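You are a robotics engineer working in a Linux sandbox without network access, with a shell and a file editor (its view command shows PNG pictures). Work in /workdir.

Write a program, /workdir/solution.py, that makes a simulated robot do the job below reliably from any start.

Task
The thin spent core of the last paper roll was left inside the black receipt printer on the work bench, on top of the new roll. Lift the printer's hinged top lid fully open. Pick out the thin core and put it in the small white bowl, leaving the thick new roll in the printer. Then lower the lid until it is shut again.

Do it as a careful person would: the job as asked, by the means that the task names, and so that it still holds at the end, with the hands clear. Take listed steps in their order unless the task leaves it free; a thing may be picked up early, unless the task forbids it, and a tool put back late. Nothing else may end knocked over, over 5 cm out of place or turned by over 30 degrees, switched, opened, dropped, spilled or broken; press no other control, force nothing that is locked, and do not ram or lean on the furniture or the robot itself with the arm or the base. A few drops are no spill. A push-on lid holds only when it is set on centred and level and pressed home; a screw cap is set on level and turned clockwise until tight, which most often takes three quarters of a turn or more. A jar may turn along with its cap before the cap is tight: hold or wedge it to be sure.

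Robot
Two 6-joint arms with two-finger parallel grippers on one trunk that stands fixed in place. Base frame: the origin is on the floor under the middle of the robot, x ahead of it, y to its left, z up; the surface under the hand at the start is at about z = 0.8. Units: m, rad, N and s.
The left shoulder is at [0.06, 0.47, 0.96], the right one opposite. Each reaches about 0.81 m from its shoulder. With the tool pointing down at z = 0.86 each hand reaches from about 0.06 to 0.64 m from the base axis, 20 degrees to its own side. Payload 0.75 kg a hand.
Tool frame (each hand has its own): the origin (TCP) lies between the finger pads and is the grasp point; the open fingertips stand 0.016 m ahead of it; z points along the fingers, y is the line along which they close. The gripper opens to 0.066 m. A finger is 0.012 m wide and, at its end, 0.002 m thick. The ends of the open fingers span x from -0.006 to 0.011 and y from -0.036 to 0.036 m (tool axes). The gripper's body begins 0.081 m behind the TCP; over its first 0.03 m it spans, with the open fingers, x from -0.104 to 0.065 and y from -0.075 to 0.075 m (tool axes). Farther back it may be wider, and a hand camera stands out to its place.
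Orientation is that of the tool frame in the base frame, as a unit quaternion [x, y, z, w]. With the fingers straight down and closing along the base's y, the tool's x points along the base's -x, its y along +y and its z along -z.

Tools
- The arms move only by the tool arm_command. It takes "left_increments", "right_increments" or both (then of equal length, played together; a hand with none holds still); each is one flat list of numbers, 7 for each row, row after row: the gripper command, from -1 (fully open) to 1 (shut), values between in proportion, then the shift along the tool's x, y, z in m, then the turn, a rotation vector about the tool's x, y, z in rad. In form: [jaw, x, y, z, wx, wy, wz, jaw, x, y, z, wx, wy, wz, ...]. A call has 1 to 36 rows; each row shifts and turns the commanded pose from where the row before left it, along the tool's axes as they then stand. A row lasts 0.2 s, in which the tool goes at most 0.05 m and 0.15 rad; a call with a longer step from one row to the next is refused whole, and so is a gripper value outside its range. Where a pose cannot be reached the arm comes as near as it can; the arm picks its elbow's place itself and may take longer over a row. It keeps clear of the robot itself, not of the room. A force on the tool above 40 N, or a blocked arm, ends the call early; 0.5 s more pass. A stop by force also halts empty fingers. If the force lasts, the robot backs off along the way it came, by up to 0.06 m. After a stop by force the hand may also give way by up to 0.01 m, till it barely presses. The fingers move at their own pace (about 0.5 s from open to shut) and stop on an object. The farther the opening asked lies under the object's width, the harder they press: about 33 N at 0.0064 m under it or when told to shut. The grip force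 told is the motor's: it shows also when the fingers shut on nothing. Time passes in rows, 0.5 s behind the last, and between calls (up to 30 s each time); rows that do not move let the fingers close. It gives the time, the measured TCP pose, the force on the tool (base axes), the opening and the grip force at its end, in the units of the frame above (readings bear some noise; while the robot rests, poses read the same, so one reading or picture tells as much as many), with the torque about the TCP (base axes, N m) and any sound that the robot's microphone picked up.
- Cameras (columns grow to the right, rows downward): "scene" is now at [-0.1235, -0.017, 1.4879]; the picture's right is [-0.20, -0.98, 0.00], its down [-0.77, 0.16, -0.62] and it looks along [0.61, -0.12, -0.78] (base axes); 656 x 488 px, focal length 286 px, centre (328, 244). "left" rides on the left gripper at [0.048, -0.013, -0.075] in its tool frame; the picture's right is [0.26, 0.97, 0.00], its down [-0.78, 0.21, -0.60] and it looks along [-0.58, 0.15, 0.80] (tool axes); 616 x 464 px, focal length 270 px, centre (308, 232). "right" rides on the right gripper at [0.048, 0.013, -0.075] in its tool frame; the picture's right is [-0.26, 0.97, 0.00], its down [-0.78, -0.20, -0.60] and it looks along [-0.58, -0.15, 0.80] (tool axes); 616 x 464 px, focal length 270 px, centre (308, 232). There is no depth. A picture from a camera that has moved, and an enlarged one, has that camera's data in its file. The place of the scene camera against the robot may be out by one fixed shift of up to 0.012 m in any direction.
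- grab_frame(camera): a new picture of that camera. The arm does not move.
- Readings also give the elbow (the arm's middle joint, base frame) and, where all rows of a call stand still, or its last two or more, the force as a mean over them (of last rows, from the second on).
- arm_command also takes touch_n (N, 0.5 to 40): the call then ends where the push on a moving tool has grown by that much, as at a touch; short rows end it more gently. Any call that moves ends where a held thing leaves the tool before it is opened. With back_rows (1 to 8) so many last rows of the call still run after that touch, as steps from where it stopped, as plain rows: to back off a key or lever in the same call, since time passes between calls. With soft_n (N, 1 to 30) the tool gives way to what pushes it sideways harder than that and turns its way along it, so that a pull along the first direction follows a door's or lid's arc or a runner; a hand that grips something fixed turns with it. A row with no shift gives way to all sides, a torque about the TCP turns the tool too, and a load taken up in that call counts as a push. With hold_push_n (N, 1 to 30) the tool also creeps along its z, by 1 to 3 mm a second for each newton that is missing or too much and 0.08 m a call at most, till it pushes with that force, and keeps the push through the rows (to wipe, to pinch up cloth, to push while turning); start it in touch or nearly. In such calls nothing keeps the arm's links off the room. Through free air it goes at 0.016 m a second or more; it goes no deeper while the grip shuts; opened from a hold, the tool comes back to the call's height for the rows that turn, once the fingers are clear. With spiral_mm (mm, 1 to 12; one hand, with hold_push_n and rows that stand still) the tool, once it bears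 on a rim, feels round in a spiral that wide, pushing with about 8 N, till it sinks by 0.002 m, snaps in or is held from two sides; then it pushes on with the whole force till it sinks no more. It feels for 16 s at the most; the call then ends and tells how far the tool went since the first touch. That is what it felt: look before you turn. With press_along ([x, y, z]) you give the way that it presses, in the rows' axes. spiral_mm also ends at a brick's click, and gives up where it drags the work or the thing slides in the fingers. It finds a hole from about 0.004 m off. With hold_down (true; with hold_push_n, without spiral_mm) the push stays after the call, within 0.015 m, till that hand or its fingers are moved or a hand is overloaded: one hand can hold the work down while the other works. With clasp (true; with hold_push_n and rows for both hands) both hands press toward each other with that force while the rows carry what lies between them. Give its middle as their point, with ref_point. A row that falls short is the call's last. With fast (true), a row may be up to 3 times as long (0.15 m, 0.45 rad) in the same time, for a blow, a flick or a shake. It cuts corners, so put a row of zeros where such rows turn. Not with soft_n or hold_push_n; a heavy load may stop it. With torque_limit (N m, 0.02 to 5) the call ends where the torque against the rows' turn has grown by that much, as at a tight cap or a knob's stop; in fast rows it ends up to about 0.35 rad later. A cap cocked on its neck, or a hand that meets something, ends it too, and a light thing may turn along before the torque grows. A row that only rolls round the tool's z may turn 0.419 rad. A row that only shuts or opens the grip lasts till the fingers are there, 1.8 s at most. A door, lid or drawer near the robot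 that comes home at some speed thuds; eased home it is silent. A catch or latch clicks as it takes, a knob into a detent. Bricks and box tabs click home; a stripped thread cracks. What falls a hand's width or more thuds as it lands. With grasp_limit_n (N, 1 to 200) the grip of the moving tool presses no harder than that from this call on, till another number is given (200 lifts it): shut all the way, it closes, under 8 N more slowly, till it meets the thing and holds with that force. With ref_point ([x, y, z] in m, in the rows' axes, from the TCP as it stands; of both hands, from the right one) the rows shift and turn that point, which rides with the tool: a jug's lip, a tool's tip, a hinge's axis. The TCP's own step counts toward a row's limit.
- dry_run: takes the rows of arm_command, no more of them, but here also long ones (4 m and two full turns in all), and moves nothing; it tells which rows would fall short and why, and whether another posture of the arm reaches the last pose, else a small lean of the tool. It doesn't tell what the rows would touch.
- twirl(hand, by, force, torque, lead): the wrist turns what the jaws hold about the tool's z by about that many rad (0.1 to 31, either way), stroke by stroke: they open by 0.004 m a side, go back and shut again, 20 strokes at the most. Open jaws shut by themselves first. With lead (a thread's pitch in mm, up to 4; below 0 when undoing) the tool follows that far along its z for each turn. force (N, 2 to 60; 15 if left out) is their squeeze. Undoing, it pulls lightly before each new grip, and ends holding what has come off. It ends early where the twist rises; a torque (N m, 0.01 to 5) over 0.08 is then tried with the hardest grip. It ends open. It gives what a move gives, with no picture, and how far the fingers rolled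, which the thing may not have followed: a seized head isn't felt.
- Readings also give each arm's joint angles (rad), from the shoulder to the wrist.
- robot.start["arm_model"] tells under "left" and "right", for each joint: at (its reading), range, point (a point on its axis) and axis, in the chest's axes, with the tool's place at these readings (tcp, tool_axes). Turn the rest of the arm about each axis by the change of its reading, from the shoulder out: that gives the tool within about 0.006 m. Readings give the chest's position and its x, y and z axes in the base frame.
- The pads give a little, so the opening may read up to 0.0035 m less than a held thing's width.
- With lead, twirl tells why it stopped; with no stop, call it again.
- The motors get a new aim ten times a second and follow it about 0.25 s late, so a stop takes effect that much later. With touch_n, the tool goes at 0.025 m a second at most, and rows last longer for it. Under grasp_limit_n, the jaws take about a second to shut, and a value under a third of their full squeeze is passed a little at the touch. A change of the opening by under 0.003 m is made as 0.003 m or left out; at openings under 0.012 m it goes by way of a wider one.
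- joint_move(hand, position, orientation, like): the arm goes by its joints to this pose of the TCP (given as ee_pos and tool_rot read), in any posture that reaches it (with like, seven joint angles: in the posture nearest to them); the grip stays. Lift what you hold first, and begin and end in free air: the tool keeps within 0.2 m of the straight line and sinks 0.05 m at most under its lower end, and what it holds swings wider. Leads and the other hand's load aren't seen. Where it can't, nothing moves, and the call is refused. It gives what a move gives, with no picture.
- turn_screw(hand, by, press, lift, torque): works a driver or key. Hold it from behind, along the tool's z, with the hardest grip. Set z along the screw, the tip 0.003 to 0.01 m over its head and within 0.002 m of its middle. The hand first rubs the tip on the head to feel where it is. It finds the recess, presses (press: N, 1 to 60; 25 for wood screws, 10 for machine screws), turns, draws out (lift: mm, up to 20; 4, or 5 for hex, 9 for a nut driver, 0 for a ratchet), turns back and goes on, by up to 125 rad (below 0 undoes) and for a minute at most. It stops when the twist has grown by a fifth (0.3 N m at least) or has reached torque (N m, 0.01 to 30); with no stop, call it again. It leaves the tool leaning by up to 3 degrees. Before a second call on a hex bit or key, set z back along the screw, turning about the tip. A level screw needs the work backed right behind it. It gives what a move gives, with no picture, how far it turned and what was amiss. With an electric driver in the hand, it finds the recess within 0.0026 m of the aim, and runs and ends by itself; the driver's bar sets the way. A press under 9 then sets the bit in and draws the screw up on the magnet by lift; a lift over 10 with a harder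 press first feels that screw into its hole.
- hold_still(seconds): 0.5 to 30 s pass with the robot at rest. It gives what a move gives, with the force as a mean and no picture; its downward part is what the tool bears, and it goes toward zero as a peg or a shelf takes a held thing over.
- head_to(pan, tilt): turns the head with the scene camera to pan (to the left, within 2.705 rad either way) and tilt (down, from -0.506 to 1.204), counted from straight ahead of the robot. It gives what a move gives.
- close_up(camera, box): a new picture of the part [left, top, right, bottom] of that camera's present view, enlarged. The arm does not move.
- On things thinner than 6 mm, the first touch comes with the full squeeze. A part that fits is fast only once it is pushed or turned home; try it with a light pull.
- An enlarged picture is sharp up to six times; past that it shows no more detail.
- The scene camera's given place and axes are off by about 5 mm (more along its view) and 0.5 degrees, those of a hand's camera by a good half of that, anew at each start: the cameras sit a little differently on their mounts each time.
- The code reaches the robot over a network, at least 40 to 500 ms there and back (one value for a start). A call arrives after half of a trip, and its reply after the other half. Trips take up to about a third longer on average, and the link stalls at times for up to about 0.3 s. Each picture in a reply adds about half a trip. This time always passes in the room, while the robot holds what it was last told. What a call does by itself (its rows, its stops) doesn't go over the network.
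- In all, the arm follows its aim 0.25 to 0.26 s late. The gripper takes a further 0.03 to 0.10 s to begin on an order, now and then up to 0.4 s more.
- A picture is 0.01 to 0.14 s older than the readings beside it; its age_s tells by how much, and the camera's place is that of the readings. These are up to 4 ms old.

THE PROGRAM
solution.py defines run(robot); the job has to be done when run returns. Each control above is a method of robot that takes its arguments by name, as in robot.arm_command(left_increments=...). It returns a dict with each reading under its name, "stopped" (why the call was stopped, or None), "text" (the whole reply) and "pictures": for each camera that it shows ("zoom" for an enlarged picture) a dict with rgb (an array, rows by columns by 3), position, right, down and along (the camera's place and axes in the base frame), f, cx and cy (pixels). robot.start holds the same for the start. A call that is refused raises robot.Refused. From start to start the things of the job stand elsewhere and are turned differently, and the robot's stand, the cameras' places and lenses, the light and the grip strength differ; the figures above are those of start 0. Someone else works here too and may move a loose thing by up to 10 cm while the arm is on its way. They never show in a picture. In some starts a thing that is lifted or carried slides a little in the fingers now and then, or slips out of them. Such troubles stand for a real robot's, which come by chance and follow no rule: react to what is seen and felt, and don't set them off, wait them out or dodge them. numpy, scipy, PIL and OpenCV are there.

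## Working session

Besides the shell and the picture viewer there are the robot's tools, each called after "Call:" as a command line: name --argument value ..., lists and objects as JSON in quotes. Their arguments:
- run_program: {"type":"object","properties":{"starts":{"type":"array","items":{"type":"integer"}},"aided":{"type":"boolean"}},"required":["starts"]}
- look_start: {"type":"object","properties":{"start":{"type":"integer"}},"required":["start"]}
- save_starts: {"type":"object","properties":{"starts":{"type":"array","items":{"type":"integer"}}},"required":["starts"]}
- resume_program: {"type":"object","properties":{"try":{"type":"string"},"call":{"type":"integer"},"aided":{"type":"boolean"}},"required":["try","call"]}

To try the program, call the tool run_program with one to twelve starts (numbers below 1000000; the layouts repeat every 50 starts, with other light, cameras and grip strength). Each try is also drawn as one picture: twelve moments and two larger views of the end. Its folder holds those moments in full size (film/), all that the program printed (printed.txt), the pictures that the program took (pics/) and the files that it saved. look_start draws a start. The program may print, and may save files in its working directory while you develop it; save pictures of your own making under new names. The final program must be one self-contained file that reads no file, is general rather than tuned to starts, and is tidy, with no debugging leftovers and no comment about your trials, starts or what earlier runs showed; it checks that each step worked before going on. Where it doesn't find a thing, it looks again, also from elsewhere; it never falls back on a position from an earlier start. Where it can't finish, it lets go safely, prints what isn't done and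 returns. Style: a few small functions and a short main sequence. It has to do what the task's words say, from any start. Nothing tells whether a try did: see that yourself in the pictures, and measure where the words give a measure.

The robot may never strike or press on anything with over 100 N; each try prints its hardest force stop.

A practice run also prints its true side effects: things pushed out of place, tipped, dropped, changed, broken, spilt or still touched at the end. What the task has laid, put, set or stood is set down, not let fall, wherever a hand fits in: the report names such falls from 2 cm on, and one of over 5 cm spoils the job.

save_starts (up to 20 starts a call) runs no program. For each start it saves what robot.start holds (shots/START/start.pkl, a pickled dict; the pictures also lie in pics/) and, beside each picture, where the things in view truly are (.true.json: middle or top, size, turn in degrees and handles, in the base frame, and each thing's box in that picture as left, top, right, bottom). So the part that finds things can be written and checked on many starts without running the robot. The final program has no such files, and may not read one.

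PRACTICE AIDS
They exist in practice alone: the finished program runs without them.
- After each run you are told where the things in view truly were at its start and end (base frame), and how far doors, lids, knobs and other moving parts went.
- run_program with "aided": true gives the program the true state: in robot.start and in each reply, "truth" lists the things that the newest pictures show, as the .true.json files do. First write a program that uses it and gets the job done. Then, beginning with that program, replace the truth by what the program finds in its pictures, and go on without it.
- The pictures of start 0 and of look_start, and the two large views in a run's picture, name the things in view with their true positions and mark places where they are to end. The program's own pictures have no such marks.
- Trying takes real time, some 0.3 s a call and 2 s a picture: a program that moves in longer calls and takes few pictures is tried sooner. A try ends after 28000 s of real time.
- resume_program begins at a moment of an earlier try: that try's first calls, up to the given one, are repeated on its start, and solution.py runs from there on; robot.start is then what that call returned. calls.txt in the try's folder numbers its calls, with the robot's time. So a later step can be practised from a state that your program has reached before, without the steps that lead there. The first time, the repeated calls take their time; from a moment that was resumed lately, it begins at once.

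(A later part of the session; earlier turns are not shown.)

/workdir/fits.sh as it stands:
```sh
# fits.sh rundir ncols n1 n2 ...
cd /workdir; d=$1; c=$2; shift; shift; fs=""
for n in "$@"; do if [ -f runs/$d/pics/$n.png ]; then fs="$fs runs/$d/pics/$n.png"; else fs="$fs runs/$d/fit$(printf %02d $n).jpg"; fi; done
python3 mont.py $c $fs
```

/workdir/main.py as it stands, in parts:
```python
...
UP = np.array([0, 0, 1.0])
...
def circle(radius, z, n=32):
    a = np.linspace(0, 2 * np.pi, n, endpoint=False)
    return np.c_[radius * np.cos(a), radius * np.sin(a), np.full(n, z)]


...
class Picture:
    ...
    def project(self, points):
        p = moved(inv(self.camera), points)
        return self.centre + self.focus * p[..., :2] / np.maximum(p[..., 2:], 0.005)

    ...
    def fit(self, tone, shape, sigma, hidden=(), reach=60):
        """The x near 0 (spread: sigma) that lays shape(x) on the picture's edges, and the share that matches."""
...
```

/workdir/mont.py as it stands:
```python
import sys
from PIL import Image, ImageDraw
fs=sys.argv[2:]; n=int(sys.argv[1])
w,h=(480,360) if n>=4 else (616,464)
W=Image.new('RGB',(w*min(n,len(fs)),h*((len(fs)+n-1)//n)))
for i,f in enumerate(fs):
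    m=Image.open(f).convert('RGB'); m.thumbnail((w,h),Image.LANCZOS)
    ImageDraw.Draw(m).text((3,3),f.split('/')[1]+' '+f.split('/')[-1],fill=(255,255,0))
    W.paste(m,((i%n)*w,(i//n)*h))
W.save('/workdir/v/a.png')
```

Call:
run_program --starts '[0,2]' --aided true

```text
start 0: the program ran to its end; ended at 70 s after 54 calls; force stops 0; side effects: spent roll is still touched; picture: runs/009_start0/film.png
truly, at the start (base frame, m): receipt printer paper lid middle [0.474, 0.1, 0.912], turned to -0.0 degrees (shut 0.0, open 95.0); spent roll core middle [0.4, 0.1, 0.94], turned -90.0 degrees; small bowl middle [0.399, -0.086, 0.821], turned -53.0 degrees; receipt printer middle [0.45, 0.1, 0.861], turned -90.0 degrees; receipt printer cord middle [0.59, 0.076, 0.836]; care card middle [0.535, -0.072, 0.801], turned -90.0 degrees; ribbon bracelet middle [0.525, 0.34, 0.811], turned -90.0 degrees
truly, at the end (base frame, m): receipt printer paper lid middle [0.531, 0.1, 0.972], turned to 70.2 degrees (shut 0.0, open 95.0); spent roll core middle [0.349, -0.242, 0.948], turned -97.0 degrees; small bowl middle [0.399, -0.086, 0.821], turned -53.0 degrees; brown fob rivet middle [0.55, -0.195, 0.81], slid to 0.0 (shut 0.0, open 0.003); leather key fob middle [0.55, -0.21, 0.803], turned -90.0 degrees; brown fob key ring middle [0.55, -0.168, 0.803], turned to -0.1 degrees (shut -120.0, open 120.0); care card middle [0.535, -0.072, 0.801], turned -90.0 degrees; teal fob rivet middle [0.615, -0.195, 0.81], slid to 0.0 (shut 0.0, open 0.003); leather key fob middle [0.615, -0.21, 0.803], turned -90.0 degrees; ribbon bracelet middle [0.625, -0.3, 0.812], turned -90.0 degrees; teal fob key ring middle [0.615, -0.168, 0.803], turned to -0.1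 degrees (shut -120.0, open 120.0); receipt printer middle [0.45, 0.1, 0.861], turned -90.0 degrees; ribbon bracelet middle [0.525, 0.34, 0.811], turned -90.0 degrees; sponge middle [0.55, 0.5, 0.816]; ink pad middle [0.69, -0.1, 0.808], turned -90.0 degrees; till roll middle [0.466, 0.103, 0.845], turned -90.0 degrees
truly, parts that move: receipt printer paper lid turns from 0 (shut) to 95 (open) degrees: -0 at the start, -0 to 91.2 on the way, 70.2 at the end; press ram slides from 0 (shut) to 30 (open) mm: 0 at the start, 0 to 0 on the way, 0 at the end; brown fob key ring turns from -120 (shut) to 120 (open) degrees: -0.1 at the start, -0.1 to -0.1 on the way, -0.1 at the end; teal fob key ring turns from -120 (shut) to 120 (open) degrees: -0.1 at the start, -0.1 to -0.1 on the way, -0.1 at the end; teal fob rivet slides from 0 (shut) to 3 (open) mm: 0 at the start, 0 to 0 on the way, 0 at the end; brown fob rivet slides from 0 (shut) to 3 (open) mm: 0 at the start, 0 to 0 on the way, 0 at the end
Traceback (most recent call last):
  File "solution.py", line 561, in run
    try: _run(_Robot(robot))
         ~~~~^^^^^^^^^^^^^^^
  File "solution.py", line 494, in run
    printer, angle = head.lid_angle(printer, OPEN)
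    ^^^^^^^^^^^^^^
TypeError: cannot unpack non-iterable NoneType object

start 2: the program ran to its end; ended at 97 s after 66 calls; force stops 0; side effects: spent roll is still touched; picture: runs/009_start2/film.png
truly, at the start (base frame, m): receipt printer paper lid middle [0.524, 0.2, 0.912], turned to -0.0 degrees (shut 0.0, open 95.0); spent roll core middle [0.45, 0.2, 0.94], turned -90.0 degrees; small bowl middle [0.408, -0.119, 0.821], turned -19.0 degrees; receipt printer middle [0.5, 0.2, 0.861], turned -90.0 degrees; leather strap middle [0.565, -0.5, 0.802], turned -92.0 degrees
truly, at the end (base frame, m): receipt printer paper lid middle [0.578, 0.2, 0.972], turned to 68.2 degrees (shut 0.0, open 95.0); spent roll core middle [0.405, -0.164, 0.934], turned -101.0 degrees; small bowl middle [0.408, -0.119, 0.821], turned -19.0 degrees; leather key fob middle [0.6, -0.109, 0.803], turned -90.0 degrees; brown fob rivet middle [0.6, -0.095, 0.81], slid to 0.0 (shut 0.0, open 0.003); corded bracelet middle [0.6, -0.29, 0.808], turned -90.0 degrees; brown fob key ring middle [0.6, -0.068, 0.803], turned to -0.1 degrees (shut -120.0, open 120.0); strap drawer middle [0.457, -0.15, 0.669], slid to 0.0 (shut 0.0, open 0.32); ribbon bracelet middle [0.675, -0.2, 0.812], turned -90.0 degrees; leather key fob middle [0.665, -0.109, 0.803], turned -90.0 degrees; teal fob rivet middle [0.665, -0.095, 0.81], slid to 0.0 (shut 0.0, open 0.003); care card middle [0.585, 0.028, 0.801], turned -90.0 degrees; teal fob key ring middle [0.665, -0.068, 0.803], turned to -0.1 degrees (shut -120.0, open 120.0); leather strap middle [0.565, -0.5, 0.802], turned -92.0 degrees; leather strap middle [0.62, -0.48, 0.802], turned -90.0 degrees; receipt printer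 middle [0.5, 0.2, 0.861], turned -90.0 degrees
truly, parts that move: receipt printer paper lid turns from 0 (shut) to 95 (open) degrees: -0 at the start, -0 to 89.3 on the way, 68.2 at the end; strap drawer slides from 0 (shut) to 320 (open) mm: 0 at the start, 0 to 0 on the way, 0 at the end; tag drawer slides from 0 (shut) to 320 (open) mm: 0 at the start, 0 to 0 on the way, 0 at the end; press ram slides from 0 (shut) to 30 (open) mm: 0 at the start, 0 to 0 on the way, 0 at the end; teal fob rivet slides from 0 (shut) to 3 (open) mm: 0 at the start, 0 to 0 on the way, 0 at the end; teal fob key ring turns from -120 (shut) to 120 (open) degrees: -0.1 at the start, -0.1 to -0.1 on the way, -0.1 at the end; brown fob key ring turns from -120 (shut) to 120 (open) degrees: -0.1 at the start, -0.1 to -0.1 on the way, -0.1 at the end; brown fob rivet slides from 0 (shut) to 3 (open) mm: 0 at the start, 0 to 0 on the way, 0 at the end
Traceback (most recent call last):
  File "solution.py", line 561, in run
    try: _run(_Robot(robot))
         ~~~~^^^^^^^^^^^^^^^
  File "solution.py", line 494, in run
    printer, angle = head.lid_angle(printer, OPEN)
    ^^^^^^^^^^^^^^
TypeError: cannot unpack non-iterable NoneType object
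```

```bash
cd /workdir && cat runs/009_start0/dev.txt | cut -c1-230; ls runs/009_start0 runs/009_start0/pics | tr '\n' ' '
```

```text
      TRUE  paper lid -0.0
      TRUE  roll core ([0.4, 0.1, 0.94], -90.0, 0)
      TRUE small bowl ([0.399, -0.086, 0.821], -53.0, 0)
      TRUE pt printer ([0.45, 0.1, 0.861], -90.0, 0)
l run          t3 to [0.3  0.44 1.1 ] err [-3.4  0.4  2.2] rot [-0.7 -0.8 -0.1] w 0.0659 F [10. -2.  7.] q [-0.51  1.92  0.01  1.54]
      TRUE till roll ([0.466, 0.103, 0.845], -90.0, 0)
  FIT 1 find_fingers<run black share 0.75 x [-1.5  4.5 -5.6]
r run          t6 to [ 0.3  -0.44  1.1 ] err [-3.1 -1.6  3.6] rot [ 1.1 -0.7  0.1] w 0.0659 F [10.  3.  9.] q [-0.51  1.92  0.02  1.55]
  FIT 2 find_fingers<run black share 0.85 x [-3.5  0.7  4.1]
  FIT 3 refine<find_printer black share 0.67 x [ 5.  -4.1  1.5 -1. ]
   find_printer (array([0.455 , 0.1179, 0.8   ]), np.float64(-0.1)) 
  FIT 4 refine<find_bowl white share 0.44 x [-2.8 -6.3  0.4 -0. ]
  FIT 5 refine<find_bowl white share 0.15 x [-16.7  -5.5  -0.2   0. ]
  FIT 6 refine<find_bowl white share 0.05 x [-13.4   7.5  -0.1  -0. ]
   find_bowl None 
  FIT 7 refine<find_core white share 0.80 x [-5.1 -5.3  3.1 -7.3]
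   find_core (array([0.4049, 0.1177, 0.9401]), np.float64(89.6)) 
r take_core    t17 to [0.391 0.048 1.018] err [ 2.9 -2.7 -1.8] rot [-0.6 -0.4 -1.3] w 0.05 F [ 9. 12.  5.] q [0.55 1.04 0.26 1.  ]
  FIT 8 sight<take_core white share 0.93 x [  3.    9.   -0.9  -3.1 -31.2  -1.9]
r take_core    t19 to [0.4  0.09 0.99] err [ 0.9 -1.  -0.7] rot [-0.4 -0.2  0. ] w 0.05 F [-17. -23.  -7.] q [0.72 0.81 0.23 1.07]
  FIT 9 sight<take_core white share 0.94 x [ 2.2 -1.   1.9  1.  -2.5 -1.7]
r take_core    t22 to [0.403 0.106 0.968] err [-0.  -0.  -0.8] rot [ 0.2  0.3 -0.1] w 0.05 F [-17. -24.  -6.] q [0.8  0.75 0.24 1.05]
r take_core    t24 to [0.404 0.11  0.949] err [ 1.6 -0.9  4. ] rot [ 0.  -0.4  0.2] w 0.05 F [4. 4. 6.] q [0.83 0.75 0.23 1.02]
   grip [(0.0659, 0.1), (0.0216, 9.6)]
      TRUE  roll core ([0.405, 0.098, 0.94], -97.0, 1)
      TRUE  roll core ([0.393, 0.1, 0.969], -96.0, 1)
r take_core    t29 to [0.403 0.104 0.993] err [-10.5   6.8 -17.9] rot [-1.4  0.7  1.1] w 0.0216 F [-2. -3. -8.] q [0.83 0.65 0.22 1.14]
      TRUE  roll core ([0.401, 0.095, 0.987], -97.0, 1)
r take_core    t31 to [0.403 0.104 0.993] err [-2.5  2.3  0.5] rot [-0.   0.1  0.3] w 0.0216 F [-3. -3. -8.] q [0.81 0.63 0.22 1.15]
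      TRUE  roll core ([0.357, -0.241, 0.962], -97.0, 6)
r run          t35 to [ 0.351 -0.243  0.953] err [ 6.3  1.7 12.3] rot [ 1.3 -2.2 -0.1] w 0.0214 F [12.  7. -2.] q [-0.14  2.19  0.68  0.81]
      TRUE  roll core ([0.352, -0.242, 0.951], -97.0, 5)
r run          t37 to [ 0.351 -0.243  0.953] err [1.1 0.3 1.4] rot [ 0.8 -0.2 -0.1] w 0.0214 F [2. 0. 4.] q [-0.12  2.2   0.68  0.81]
      TRUE  roll core ([0.351, -0.242, 0.95], -97.0, 5)
l pinch_tab    t40 to [0.283 0.118 0.997] err [-0.4 -0.3  0.3] rot [-0.2 -0.5 -0. ] w 0.0659 F [-1. 11. -1.] q [ 0.11  1.95 -1.08  1.17]
      TRUE  roll core ([0.351, -0.242, 0.95], -97.0, 4)
  FIT 10 sight<pinch_tab black share 0.55 x [ -1.    7.8   3.6  23.1 -17.8   1.6]
      TRUE  roll core ([0.35, -0.242, 0.95], -97.0, 4)
l pinch_tab    t43 to [0.358 0.118 0.967] err [-2.9 -2.6  1.2] rot [-1.1 -0.  -0.1] w 0.0659 F [-6. 12.  1.] q [ 0.25  1.87 -1.12  1.01]
  FIT 11 sight<pinch_tab black share 0.54 x [ 1.5  0.5 -0.5  2.9  2.7 10.8]
      TRUE  roll core ([0.35, -0.242, 0.949], -97.0, 4)
l pinch_tab    t45 to [0.393 0.118 0.949] err [-0.8  0.1  0.4] rot [0.1 0.1 0. ] w 0.0659 F [-6. 11.  3.] q [ 0.32  1.82 -1.16  0.95]
l pinch_tab    t48 to [0.393 0.118 0.933] err [ 2.7 -1.6  6.8] rot [ 0.5 -0.8 -0.3] w 0.0659 F [-1. -2. 11.] q [ 0.35  1.83 -1.2   0.94]
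   grip [(0.0498, 19.1), (0.0214, 9.2)]
      TRUE  roll core ([0.349, -0.242, 0.949], -97.0, 4)
      TRUE  paper lid 18.2
l swing_lid    t52 to [0.412 0.118 0.99 ] err [ 0.1 -1.1 -5.4] rot [ 1.1 -0.1 -0.2] w 0.0496 F [-4.  3. -8.] q [ 0.29  1.73 -1.1   0.97]
      TRUE  paper lid 44.2
      TRUE  roll core ([0.349, -0.242, 0.948], -97.0, 4)
l swing_lid    t55 to [0.454 0.118 1.036] err [ 1.7 -1.3 -1. ] rot [ 0.2 -0.3 -0. ] w 0.0498 F [-10.  15.  -3.] q [ 0.3   1.54 -1.    0.98]
      TRUE  paper lid 67.7
l swing_lid    t58 to [0.511 0.118 1.061] err [ 0.5 -1.8 -0.5] rot [ 1.2 -0.4 -0.6] w 0.05 F [-13.  16.  -4.] q [ 0.39  1.31 -0.91  0.98]
      TRUE  paper lid 91.1
l swing_lid    t62 to [0.573 0.118 1.06 ] err [ 0.3 -2.1  0.8] rot [ 1.1 -0.4 -0.6] w 0.0498 F [-18.  16.  -4.] q [ 0.55  1.05 -0.82  0.98]
   grip [(0.0657, 0.0), (0.0214, 9.9)]
      TRUE  paper lid 91.2
      TRUE  paper lid 70.2
l run          t66 to [0.454 0.116 1.081] err [  2.6  -2.1 -12.2] rot [ 1.3  0.8 -0.1] w 0.0657 F [ 11. -15.   1.] q [ 0.29  1.43 -0.93  1.07]
l run          t67 to [0.454 0.116 1.081] err [-0.2  1.   1.7] rot [-0.   0.2  0. ] w 0.0657 F [ 11. -15.   1.] q [ 0.26  1.44 -0.93  1.07]
l run          t70 to [0.3  0.44 1.1 ] err [-2.   2.7  4.2] rot [-0.4 -1.2 -0.1] w 0.0657 F [12. -4.  4.] q [-0.5   1.92 -0.03  1.55]
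  FIT 12 lid_angle<g black share 0.44 x [  -0.    -0.1    5.  -146. ]
   lid_angle None 
Traceback (most recent call last):
  File "solution.py", line 561, in run
    try: _run(_Robot(robot))
         ~~~~^^^^^^^^^^^^^^^
  File "solution.py", line 494, in run
    printer, angle = head.lid_angle(printer, OPEN)
    ^^^^^^^^^^^^^^
TypeError: cannot unpack non-iterable NoneType object

runs/009_start0: calls.txt dev.txt film film.png fit01.jpg fit01.pkl fit02.jpg fit02.pkl fit03.jpg fit03.pkl fit04.jpg fit04.pkl fit05.jpg fit05.pkl fit06.jpg fit06.pkl fit07.jpg fit07.pkl fit08.jpg fit08.pkl fit09.jpg fit09.pkl fit10.jpg fit10.pkl fit11.jpg fit11.pkl fit12.jpg fit12.pkl pics printed.txt solution.py  runs/009_start0/pics: 000_left.json 000_left.png 000_right.json 000_right.png 000_scene.json 000_scene.png 002_left.json 002_left.png 005_right.json 005_right.png 006_scene.json 006_scene.png 007_zoom.json 007_zoom.png 008_scene.json 008_scene.png 009_zoom.json 009_zoom.png 010_zoom.json 010_zoom.png 011_zoom.json 011_zoom.png 012_scene.json 012_scene.png 013_zoom.json 013_zoom.png 016_right.json 016_right.png 017_right.json 017_right.png 019_right.json 019_right.png 020_right.json 020_right.png 022_right.json 022_right.png 025_right.json 025_right.png 029_right.json 029_right.png 031_right.json 031_right.png 037_left.json 037_left.png 038_left.json 038_left.png 040_left.json 040_left.png 041_left.json 041_left.png 043_left.json 043_left.png 046_left.json 046_left.png 050_left.json 050_left.png 052_left.json 052_left.png 055_left.json 055_left.png 057_left.json 057_left.png 064_scene.json 064_scene.png 065_zoom.json 065_zoom.png 
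```

View /workdir/runs/009_start0/film.png

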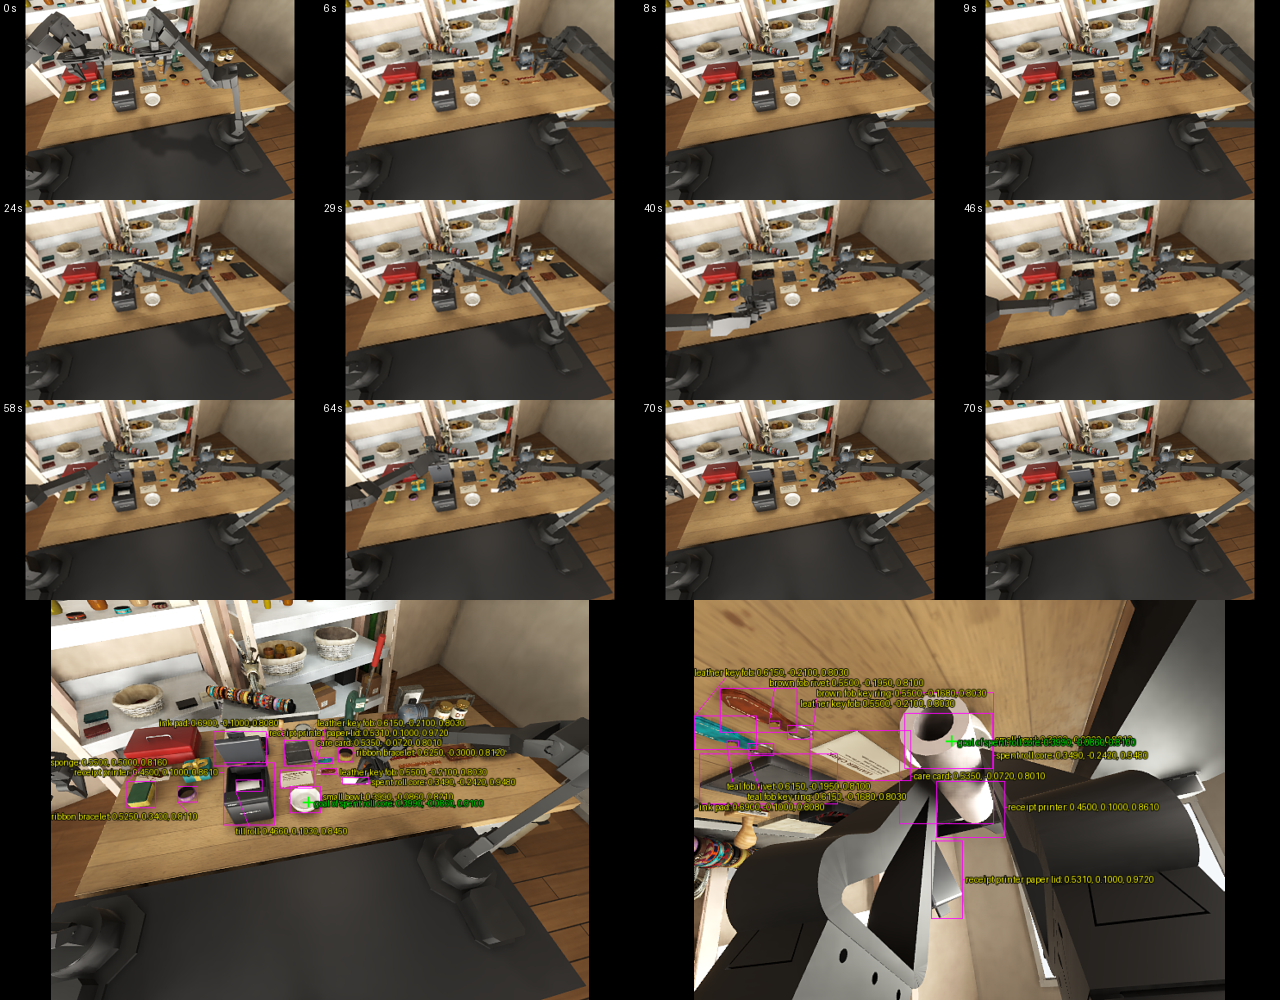

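```bash
cd /workdir && bash fits.sh 009_start0 3 040_left 043_left 046_left 050_left 055_left 057_left 10 11 12; cat runs/009_start2/dev.txt | cut -c1-200 | grep -v "roll core"
```

```text
      TRUE  paper lid -0.0
      TRUE small bowl ([0.408, -0.119, 0.821], -19.0, 0)
      TRUE pt printer ([0.5, 0.2, 0.861], -90.0, 0)
l run          t3 to [0.3  0.44 1.1 ] err [-0.7  1.5  2.5] rot [-0.8 -0.4 -0.2] w 0.066 F [11. -2.  9.] q [-0.5   1.91  0.01  1.55]
  FIT 1 find_fingers<run black share 0.76 x [-2.  -2.3 -6. ]
r run          t5 to [ 0.3  -0.44  1.1 ] err [-1.9 -0.4  3.8] rot [-0.1 -0.5  0. ] w 0.066 F [11.  0.  8.] q [-0.5   1.91 -0.01  1.55]
  FIT 2 find_fingers<run black share 0.88 x [-5.2 -1.5  4.6]
  FIT 3 refine<find_printer black share 0.71 x [ 2.8 10.6  1.7  1.1]
   find_printer (array([0.5008, 0.2046, 0.8   ]), np.float64(0.1)) 
  FIT 4 refine<find_bowl white share 0.39 x [-12.8   2.5   0.2  -0. ]
  FIT 5 refine<find_bowl white share 0.14 x [-28.1   4.3  -0.3  -0. ]
  FIT 6 refine<find_bowl white share 0.06 x [-9.6  2.5 -0.1  0. ]
   find_bowl None 
  FIT 7 refine<find_core white share 0.23 x [ -2.5  -1.3  -0.5 242.9]
  FIT 8 refine<find_core white share 0.58 x [-5.3 -0.   3.9  0.4]
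   find_core (array([0.4504, 0.2045, 0.9409]), np.float64(90.0)) 
r take_core    t22 to [0.421 0.085 0.994] err [  2.7  -0.3 -10. ] rot [-1.1 -0.2 -0.2] w 0.0501 F [3. 4. 5.] q [0.58 1.38 1.35 0.36]
      TRUE till roll ([0.516, 0.203, 0.845], -90.0, 0)
r take_core    t24 to [0.421 0.085 0.994] err [  0.3  -0.4 -12.8] rot [-1.3  1.  -0.2] w 0.0501 F [10. 11. -2.] q [0.58 1.38 1.33 0.37]
r take_core    t26 to [0.421 0.085 0.994] err [ -1.2  -0.7 -10.5] rot [-1.   0.1  0.3] w 0.0501 F [15. 16. -6.] q [0.57 1.39 1.36 0.37]
r take_core    t28 to [0.421 0.085 0.994] err [-0.3  0.9  1.1] rot [ 0.8  1.6 -0.7] w 0.0501 F [-0.  0. -8.] q [0.56 1.38 1.37 0.37]
  FIT 9 sight<take_core white share 0.76 x [ 10.8   0.8   2.7  59.3 -22.8  22.6]
r take_core    t31 to [0.44  0.151 0.976] err [ 2.4 -1.9  0.6] rot [-0.8 -1.6  0.6] w 0.0501 F [-16. -21.   1.] q [0.82 0.96 0.94 0.46]
r take_core    t33 to [0.44  0.151 0.976] err [-0.1  0.6  0.2] rot [-0.1  0.1 -0. ] w 0.0501 F [3. 2. 5.] q [0.82 0.96 0.95 0.46]
  FIT 10 sight<take_core white share 0.70 x [ -2.5  -0.2   3.7  -2.6 -10.6   2.1]
r take_core    t36 to [0.447 0.175 0.965] err [ 0.5 -0.  -0.6] rot [ 0.1 -0.6  0.4] w 0.0501 F [-19. -24.   2.] q [0.97 0.72 0.8  0.51]
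r take_core    t39 to [0.449 0.182 0.95 ] err [0.5 0.4 0.9] rot [-0.3 -0.1  0.4] w 0.0501 F [-20. -25.   2.] q [1.03 0.64 0.76 0.53]
   grip [(0.066, 0.1), (0.0228, 9.5)]
r take_core    t45 to [0.446 0.173 0.989] err [ -1.3  -0.1 -12.3] rot [-1.2  0.7  0.1] w 0.0222 F [10. 12. -6.] q [0.95 0.69 0.71 0.56]
r take_core    t48 to [0.446 0.173 0.989] err [-0.4 -0.3 -3.1] rot [-0.3  0.   0.4] w 0.0222 F [ 4.  6. -7.] q [0.94 0.69 0.73 0.55]
r run          t52 to [ 0.396 -0.177  0.946] err [ 3.1 -1.2 13.9] rot [ 0.2 -2.3 -0.9] w 0.0222 F [12.  7. -4.] q [0.12 2.23 1.67 0.81]
r run          t54 to [ 0.396 -0.177  0.946] err [1.1 0.5 7.1] rot [ 0.5 -1.1  0. ] w 0.0222 F [-10.  -3.   2.] q [0.14 2.23 1.67 0.83]
l pinch_tab    t57 to [0.328 0.204 0.997] err [-0.  -1.3  2.3] rot [ 0.  -0.3 -0.1] w 0.066 F [-2. 12. -2.] q [-0.11  2.21 -1.15  0.99]
  FIT 11 sight<pinch_tab black share 0.58 x [  8.   11.8   4.8 -41.5  -9.1 -39.5]
l pinch_tab    t60 to [0.403 0.204 0.967] err [-6.  -6.  -1.7] rot [-0.1  0.1 -1. ] w 0.066 F [-8. 10.  2.] q [ 0.06  2.14 -1.3   0.76]
l pinch_tab    t63 to [0.403 0.204 0.967] err [ 1.  -2.6  0.9] rot [-0.8 -0.1  0.1] w 0.066 F [-5.  6.  0.] q [ 0.07  2.13 -1.29  0.75]
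  FIT 12 sight<pinch_tab black share 0.54 x [ 2.5 -0.9 -0.4  0.1 -1.9  8.1]
l pinch_tab    t66 to [0.438 0.204 0.949] err [-1.4  2.9 -0.1] rot [0.1 0.1 0.2] w 0.066 F [-9.  9.  3.] q [ 0.14  2.1  -1.36  0.69]
l pinch_tab    t69 to [0.438 0.204 0.949] err [ 1.1 -0.7  0.4] rot [-0.  -0.   0.3] w 0.066 F [-8. 10.  1.] q [ 0.15  2.09 -1.36  0.69]
l pinch_tab    t71 to [0.438 0.204 0.933] err [ 1.5 -0.2  5.9] rot [ 0.2 -0.7 -0.5] w 0.066 F [ 0. -2. 10.] q [ 0.17  2.11 -1.43  0.68]
   grip [(0.0498, 18.5), (0.0222, 10.1)]
      TRUE  paper lid 0.1
      TRUE  paper lid 17.0
l swing_lid    t77 to [0.458 0.205 0.99 ] err [-2.3 -1.8 -5.6] rot [-0.5  0.5  0.1] w 0.0498 F [-4.  1. -8.] q [ 0.11  2.   -1.21  0.69]
      TRUE  paper lid 42.1
l swing_lid    t81 to [0.5   0.205 1.036] err [-1.5 -1.5  1.7] rot [-1.1 -0.1  0.1] w 0.0498 F [-13.  11.  -2.] q [ 0.12  1.8  -1.01  0.69]
      TRUE  paper lid 65.6
l swing_lid    t85 to [0.557 0.205 1.061] err [-0.9 -1.2  6.7] rot [-1.7 -0.7  0.3] w 0.0498 F [-14.   9.  -0.] q [ 0.22  1.56 -0.85  0.69]
      TRUE  paper lid 89.2
l swing_lid    t88 to [0.619 0.205 1.06 ] err [ 0.2 -0.6 10.7] rot [-1.6 -1.2  0.2] w 0.0498 F [-13.   7.   2.] q [ 0.39  1.3  -0.73  0.7 ]
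   grip [(0.0657, 0.0), (0.0219, 9.6)]
      TRUE  paper lid 89.3
      TRUE  paper lid 68.2
l run          t93 to [0.5   0.205 1.081] err [ 2.   1.1 -6.7] rot [0.7 0.4 0.1] w 0.0657 F [ 14. -12.   1.] q [ 0.1   1.7  -0.89  0.78]
l run          t96 to [0.3  0.44 1.1 ] err [-1.1  2.5  4.3] rot [ 0.  -1.5  0.3] w 0.0657 F [11. -3.  6.] q [-0.54  1.95  0.03  1.54]
  FIT 13 lid_angle<g black share 0.41 x [ 0.1 -0.1  0.7 91.3]
   lid_angle None 
Traceback (most recent call last):
  File "solution.py", line 561, in run
    try: _run(_Robot(robot))
         ~~~~^^^^^^^^^^^^^^^
  File "solution.py", line 494, in run
    printer, angle = head.lid_angle(printer, OPEN)
    ^^^^^^^^^^^^^^
TypeError: cannot unpack non-iterable NoneType object
```

View /workdir/v/a.png

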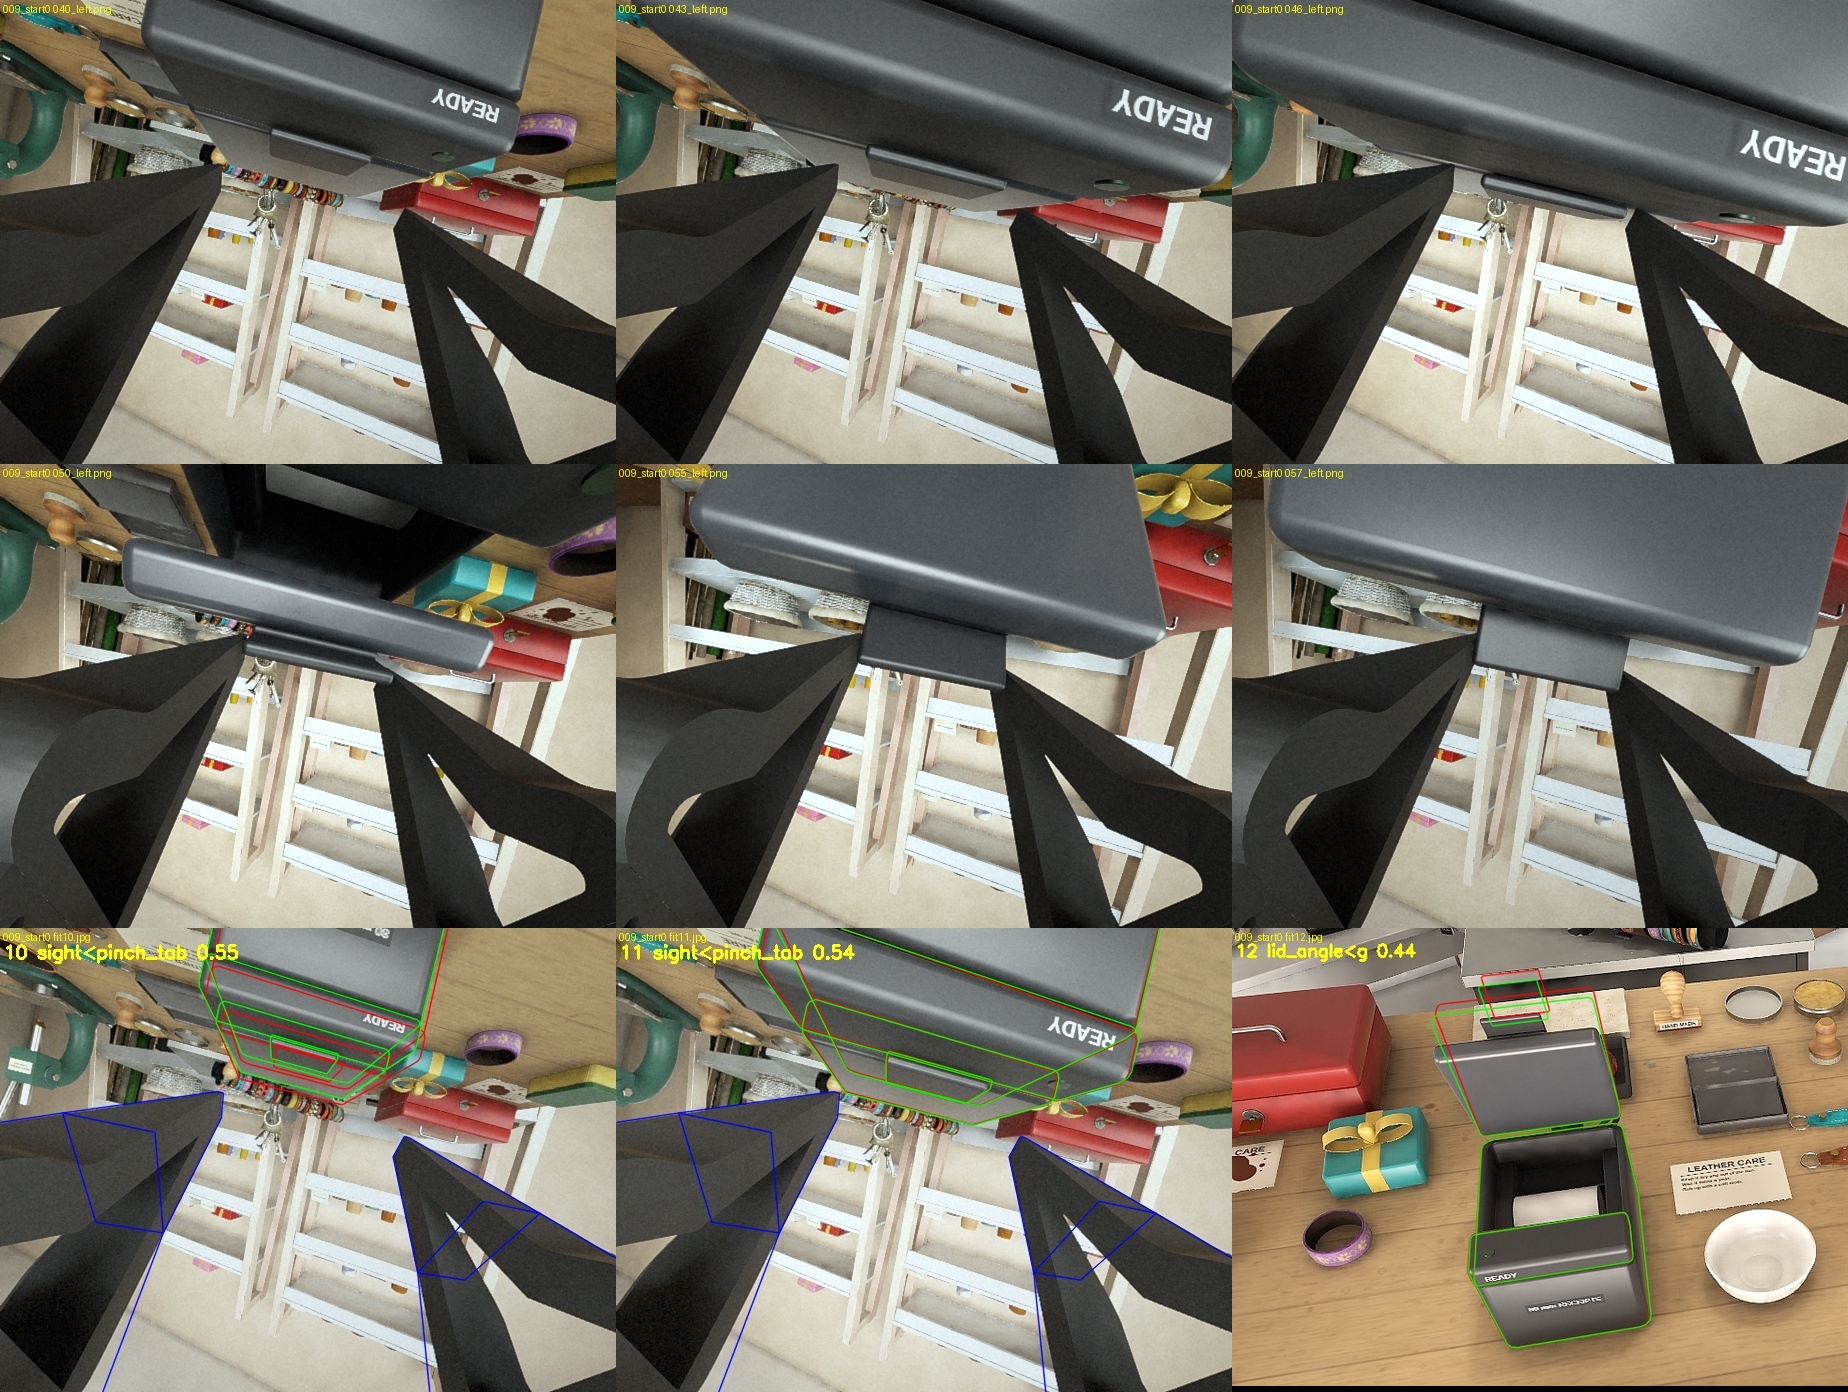

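```bash
cd /workdir && python3 mont.py 3 runs/009_start0/fit08.jpg runs/009_start0/fit09.jpg runs/009_start0/pics/025_right.png runs/009_start2/fit09.jpg runs/009_start2/fit10.jpg $(ls runs/009_start2/pics/*_right.png | sed -n 12p) runs/009_start0/fit04.jpg runs/009_start2/fit04.jpg runs/009_start2/fit08.jpg
```

```text
(no output)
```

View /workdir/v/a.png

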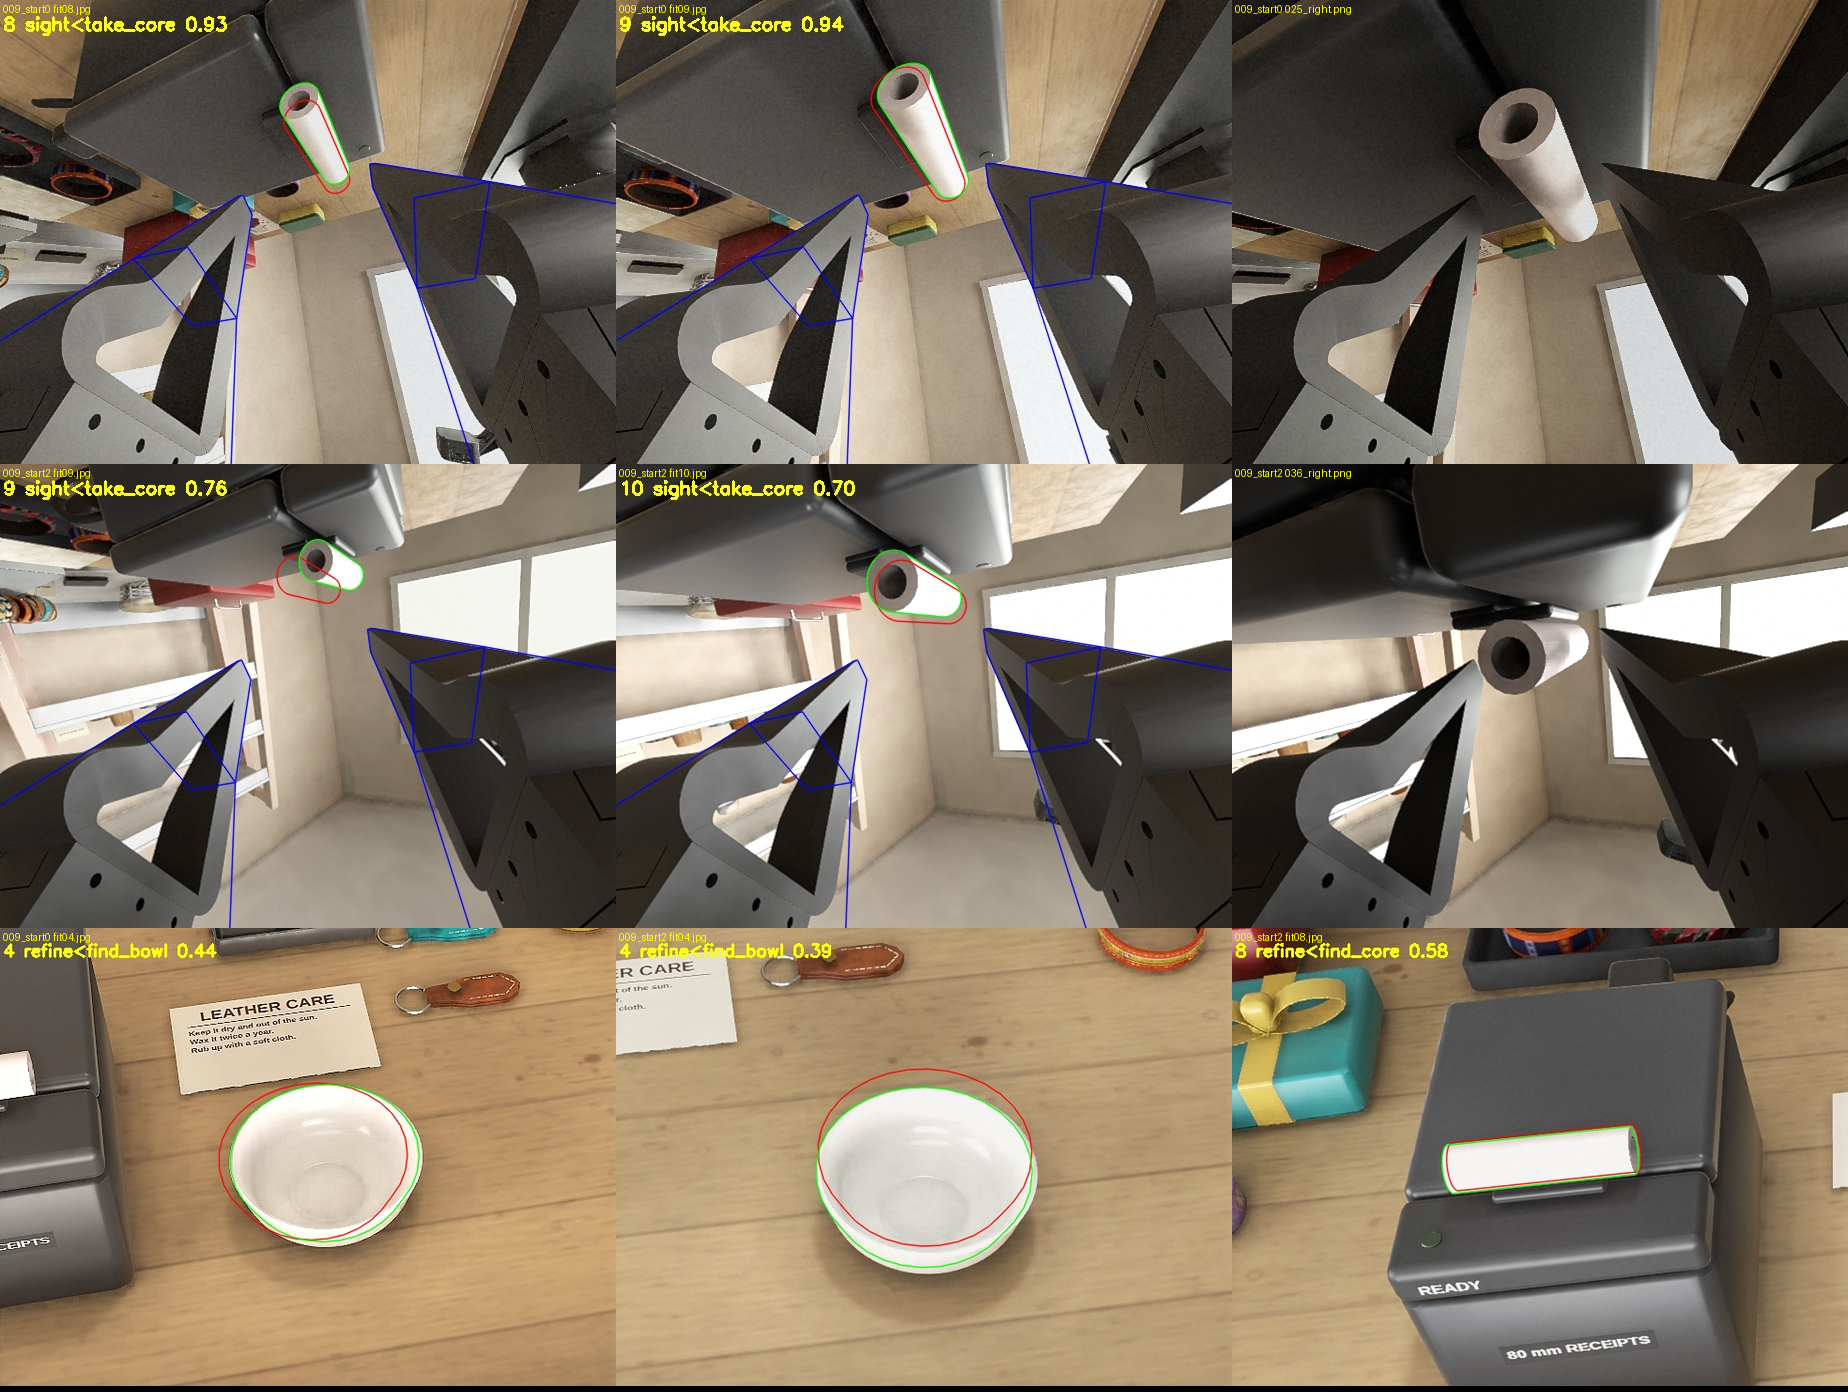

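```bash
cd /workdir
cat > cal_bowl.py <<'E'
import pickle,cv2,numpy as np,sys
from main import *
np.set_printoptions(precision=1,suppress=True)
def load(f):
    d=pickle.load(open(f,'rb')); C=d['camera']
    p=Picture(dict(rgb=cv2.imdecode(d['rgb'],-1),position=C[:3,3],right=C[:3,0],down=C[:3,1],along=C[:3,2],f=d['f'],cx=d['c'][0],cy=d['c'][1]))
    p.rgb=cv2.imdecode(d['rgb'],-1)
    return p,d
if __name__=='__main__':
  ims=[]
  for f in sys.argv[1:]:
    p,d=load(f); c=d['parts'][0].mean(0); c[2]=0.8
    def shape(x): return [np.vstack([circle(r,z) for r,z in ((0.054+x[2],0.04),(0.0545+x[2],0.037),(0.051+x[3],0.022),(0.042+x[4],0.01),(0.027,0))])+c+(x[0],x[1],0)]
    x,q=p.fit('white',shape,[.005,.005,.002,.003,.003],reach=20); print(x*1000,q)
    im=p.rgb[:,:,::-1].copy()
    cv2.polylines(im,[cv2.convexHull(np.int32(p.project(shape(x)[0])*16))],True,(0,255,0),1,cv2.LINE_AA,4); ims.append(im[:460,:600])
  cv2.imwrite('v/a.png',np.hstack([cv2.resize(i,(600,460)) for i in ims]))
E
python3 cal_bowl.py runs/009_start0/fit04.pkl runs/009_start2/fit04.pkl; cat runs/009_start0/pics/009_zoom.json; python3 -c "
import json
for s in (0,1,2):
  for t in json.load(open(f'/workdir/shots/{s}/pics/000_scene.true.json')) if True else []:
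    if 'bowl' in str(t)[:60]: print(t)
" 2>&1 | head; ls shots/0/pics
```

```text
[-0.5 -0.6  0.8 -0.7  1. ] 0.8405114940016944
[-0.7 -1.1  0.9 -0.4  1.4] 0.7622249435191389
{"position": [-0.1235, -0.017, 1.4879], "right": [-0.1995, -0.9799, 0.0], "down": [-0.7673, 0.1562, -0.622], "along": [0.6095, -0.1241, -0.783], "f": 1548.7, "cx": 447.3, "cy": 260.3, "age_s": 0.022}000_left.json
000_left.png
000_left.true.json
000_right.json
000_right.png
000_right.true.json
000_scene.json
000_scene.png
000_scene.true.json
```

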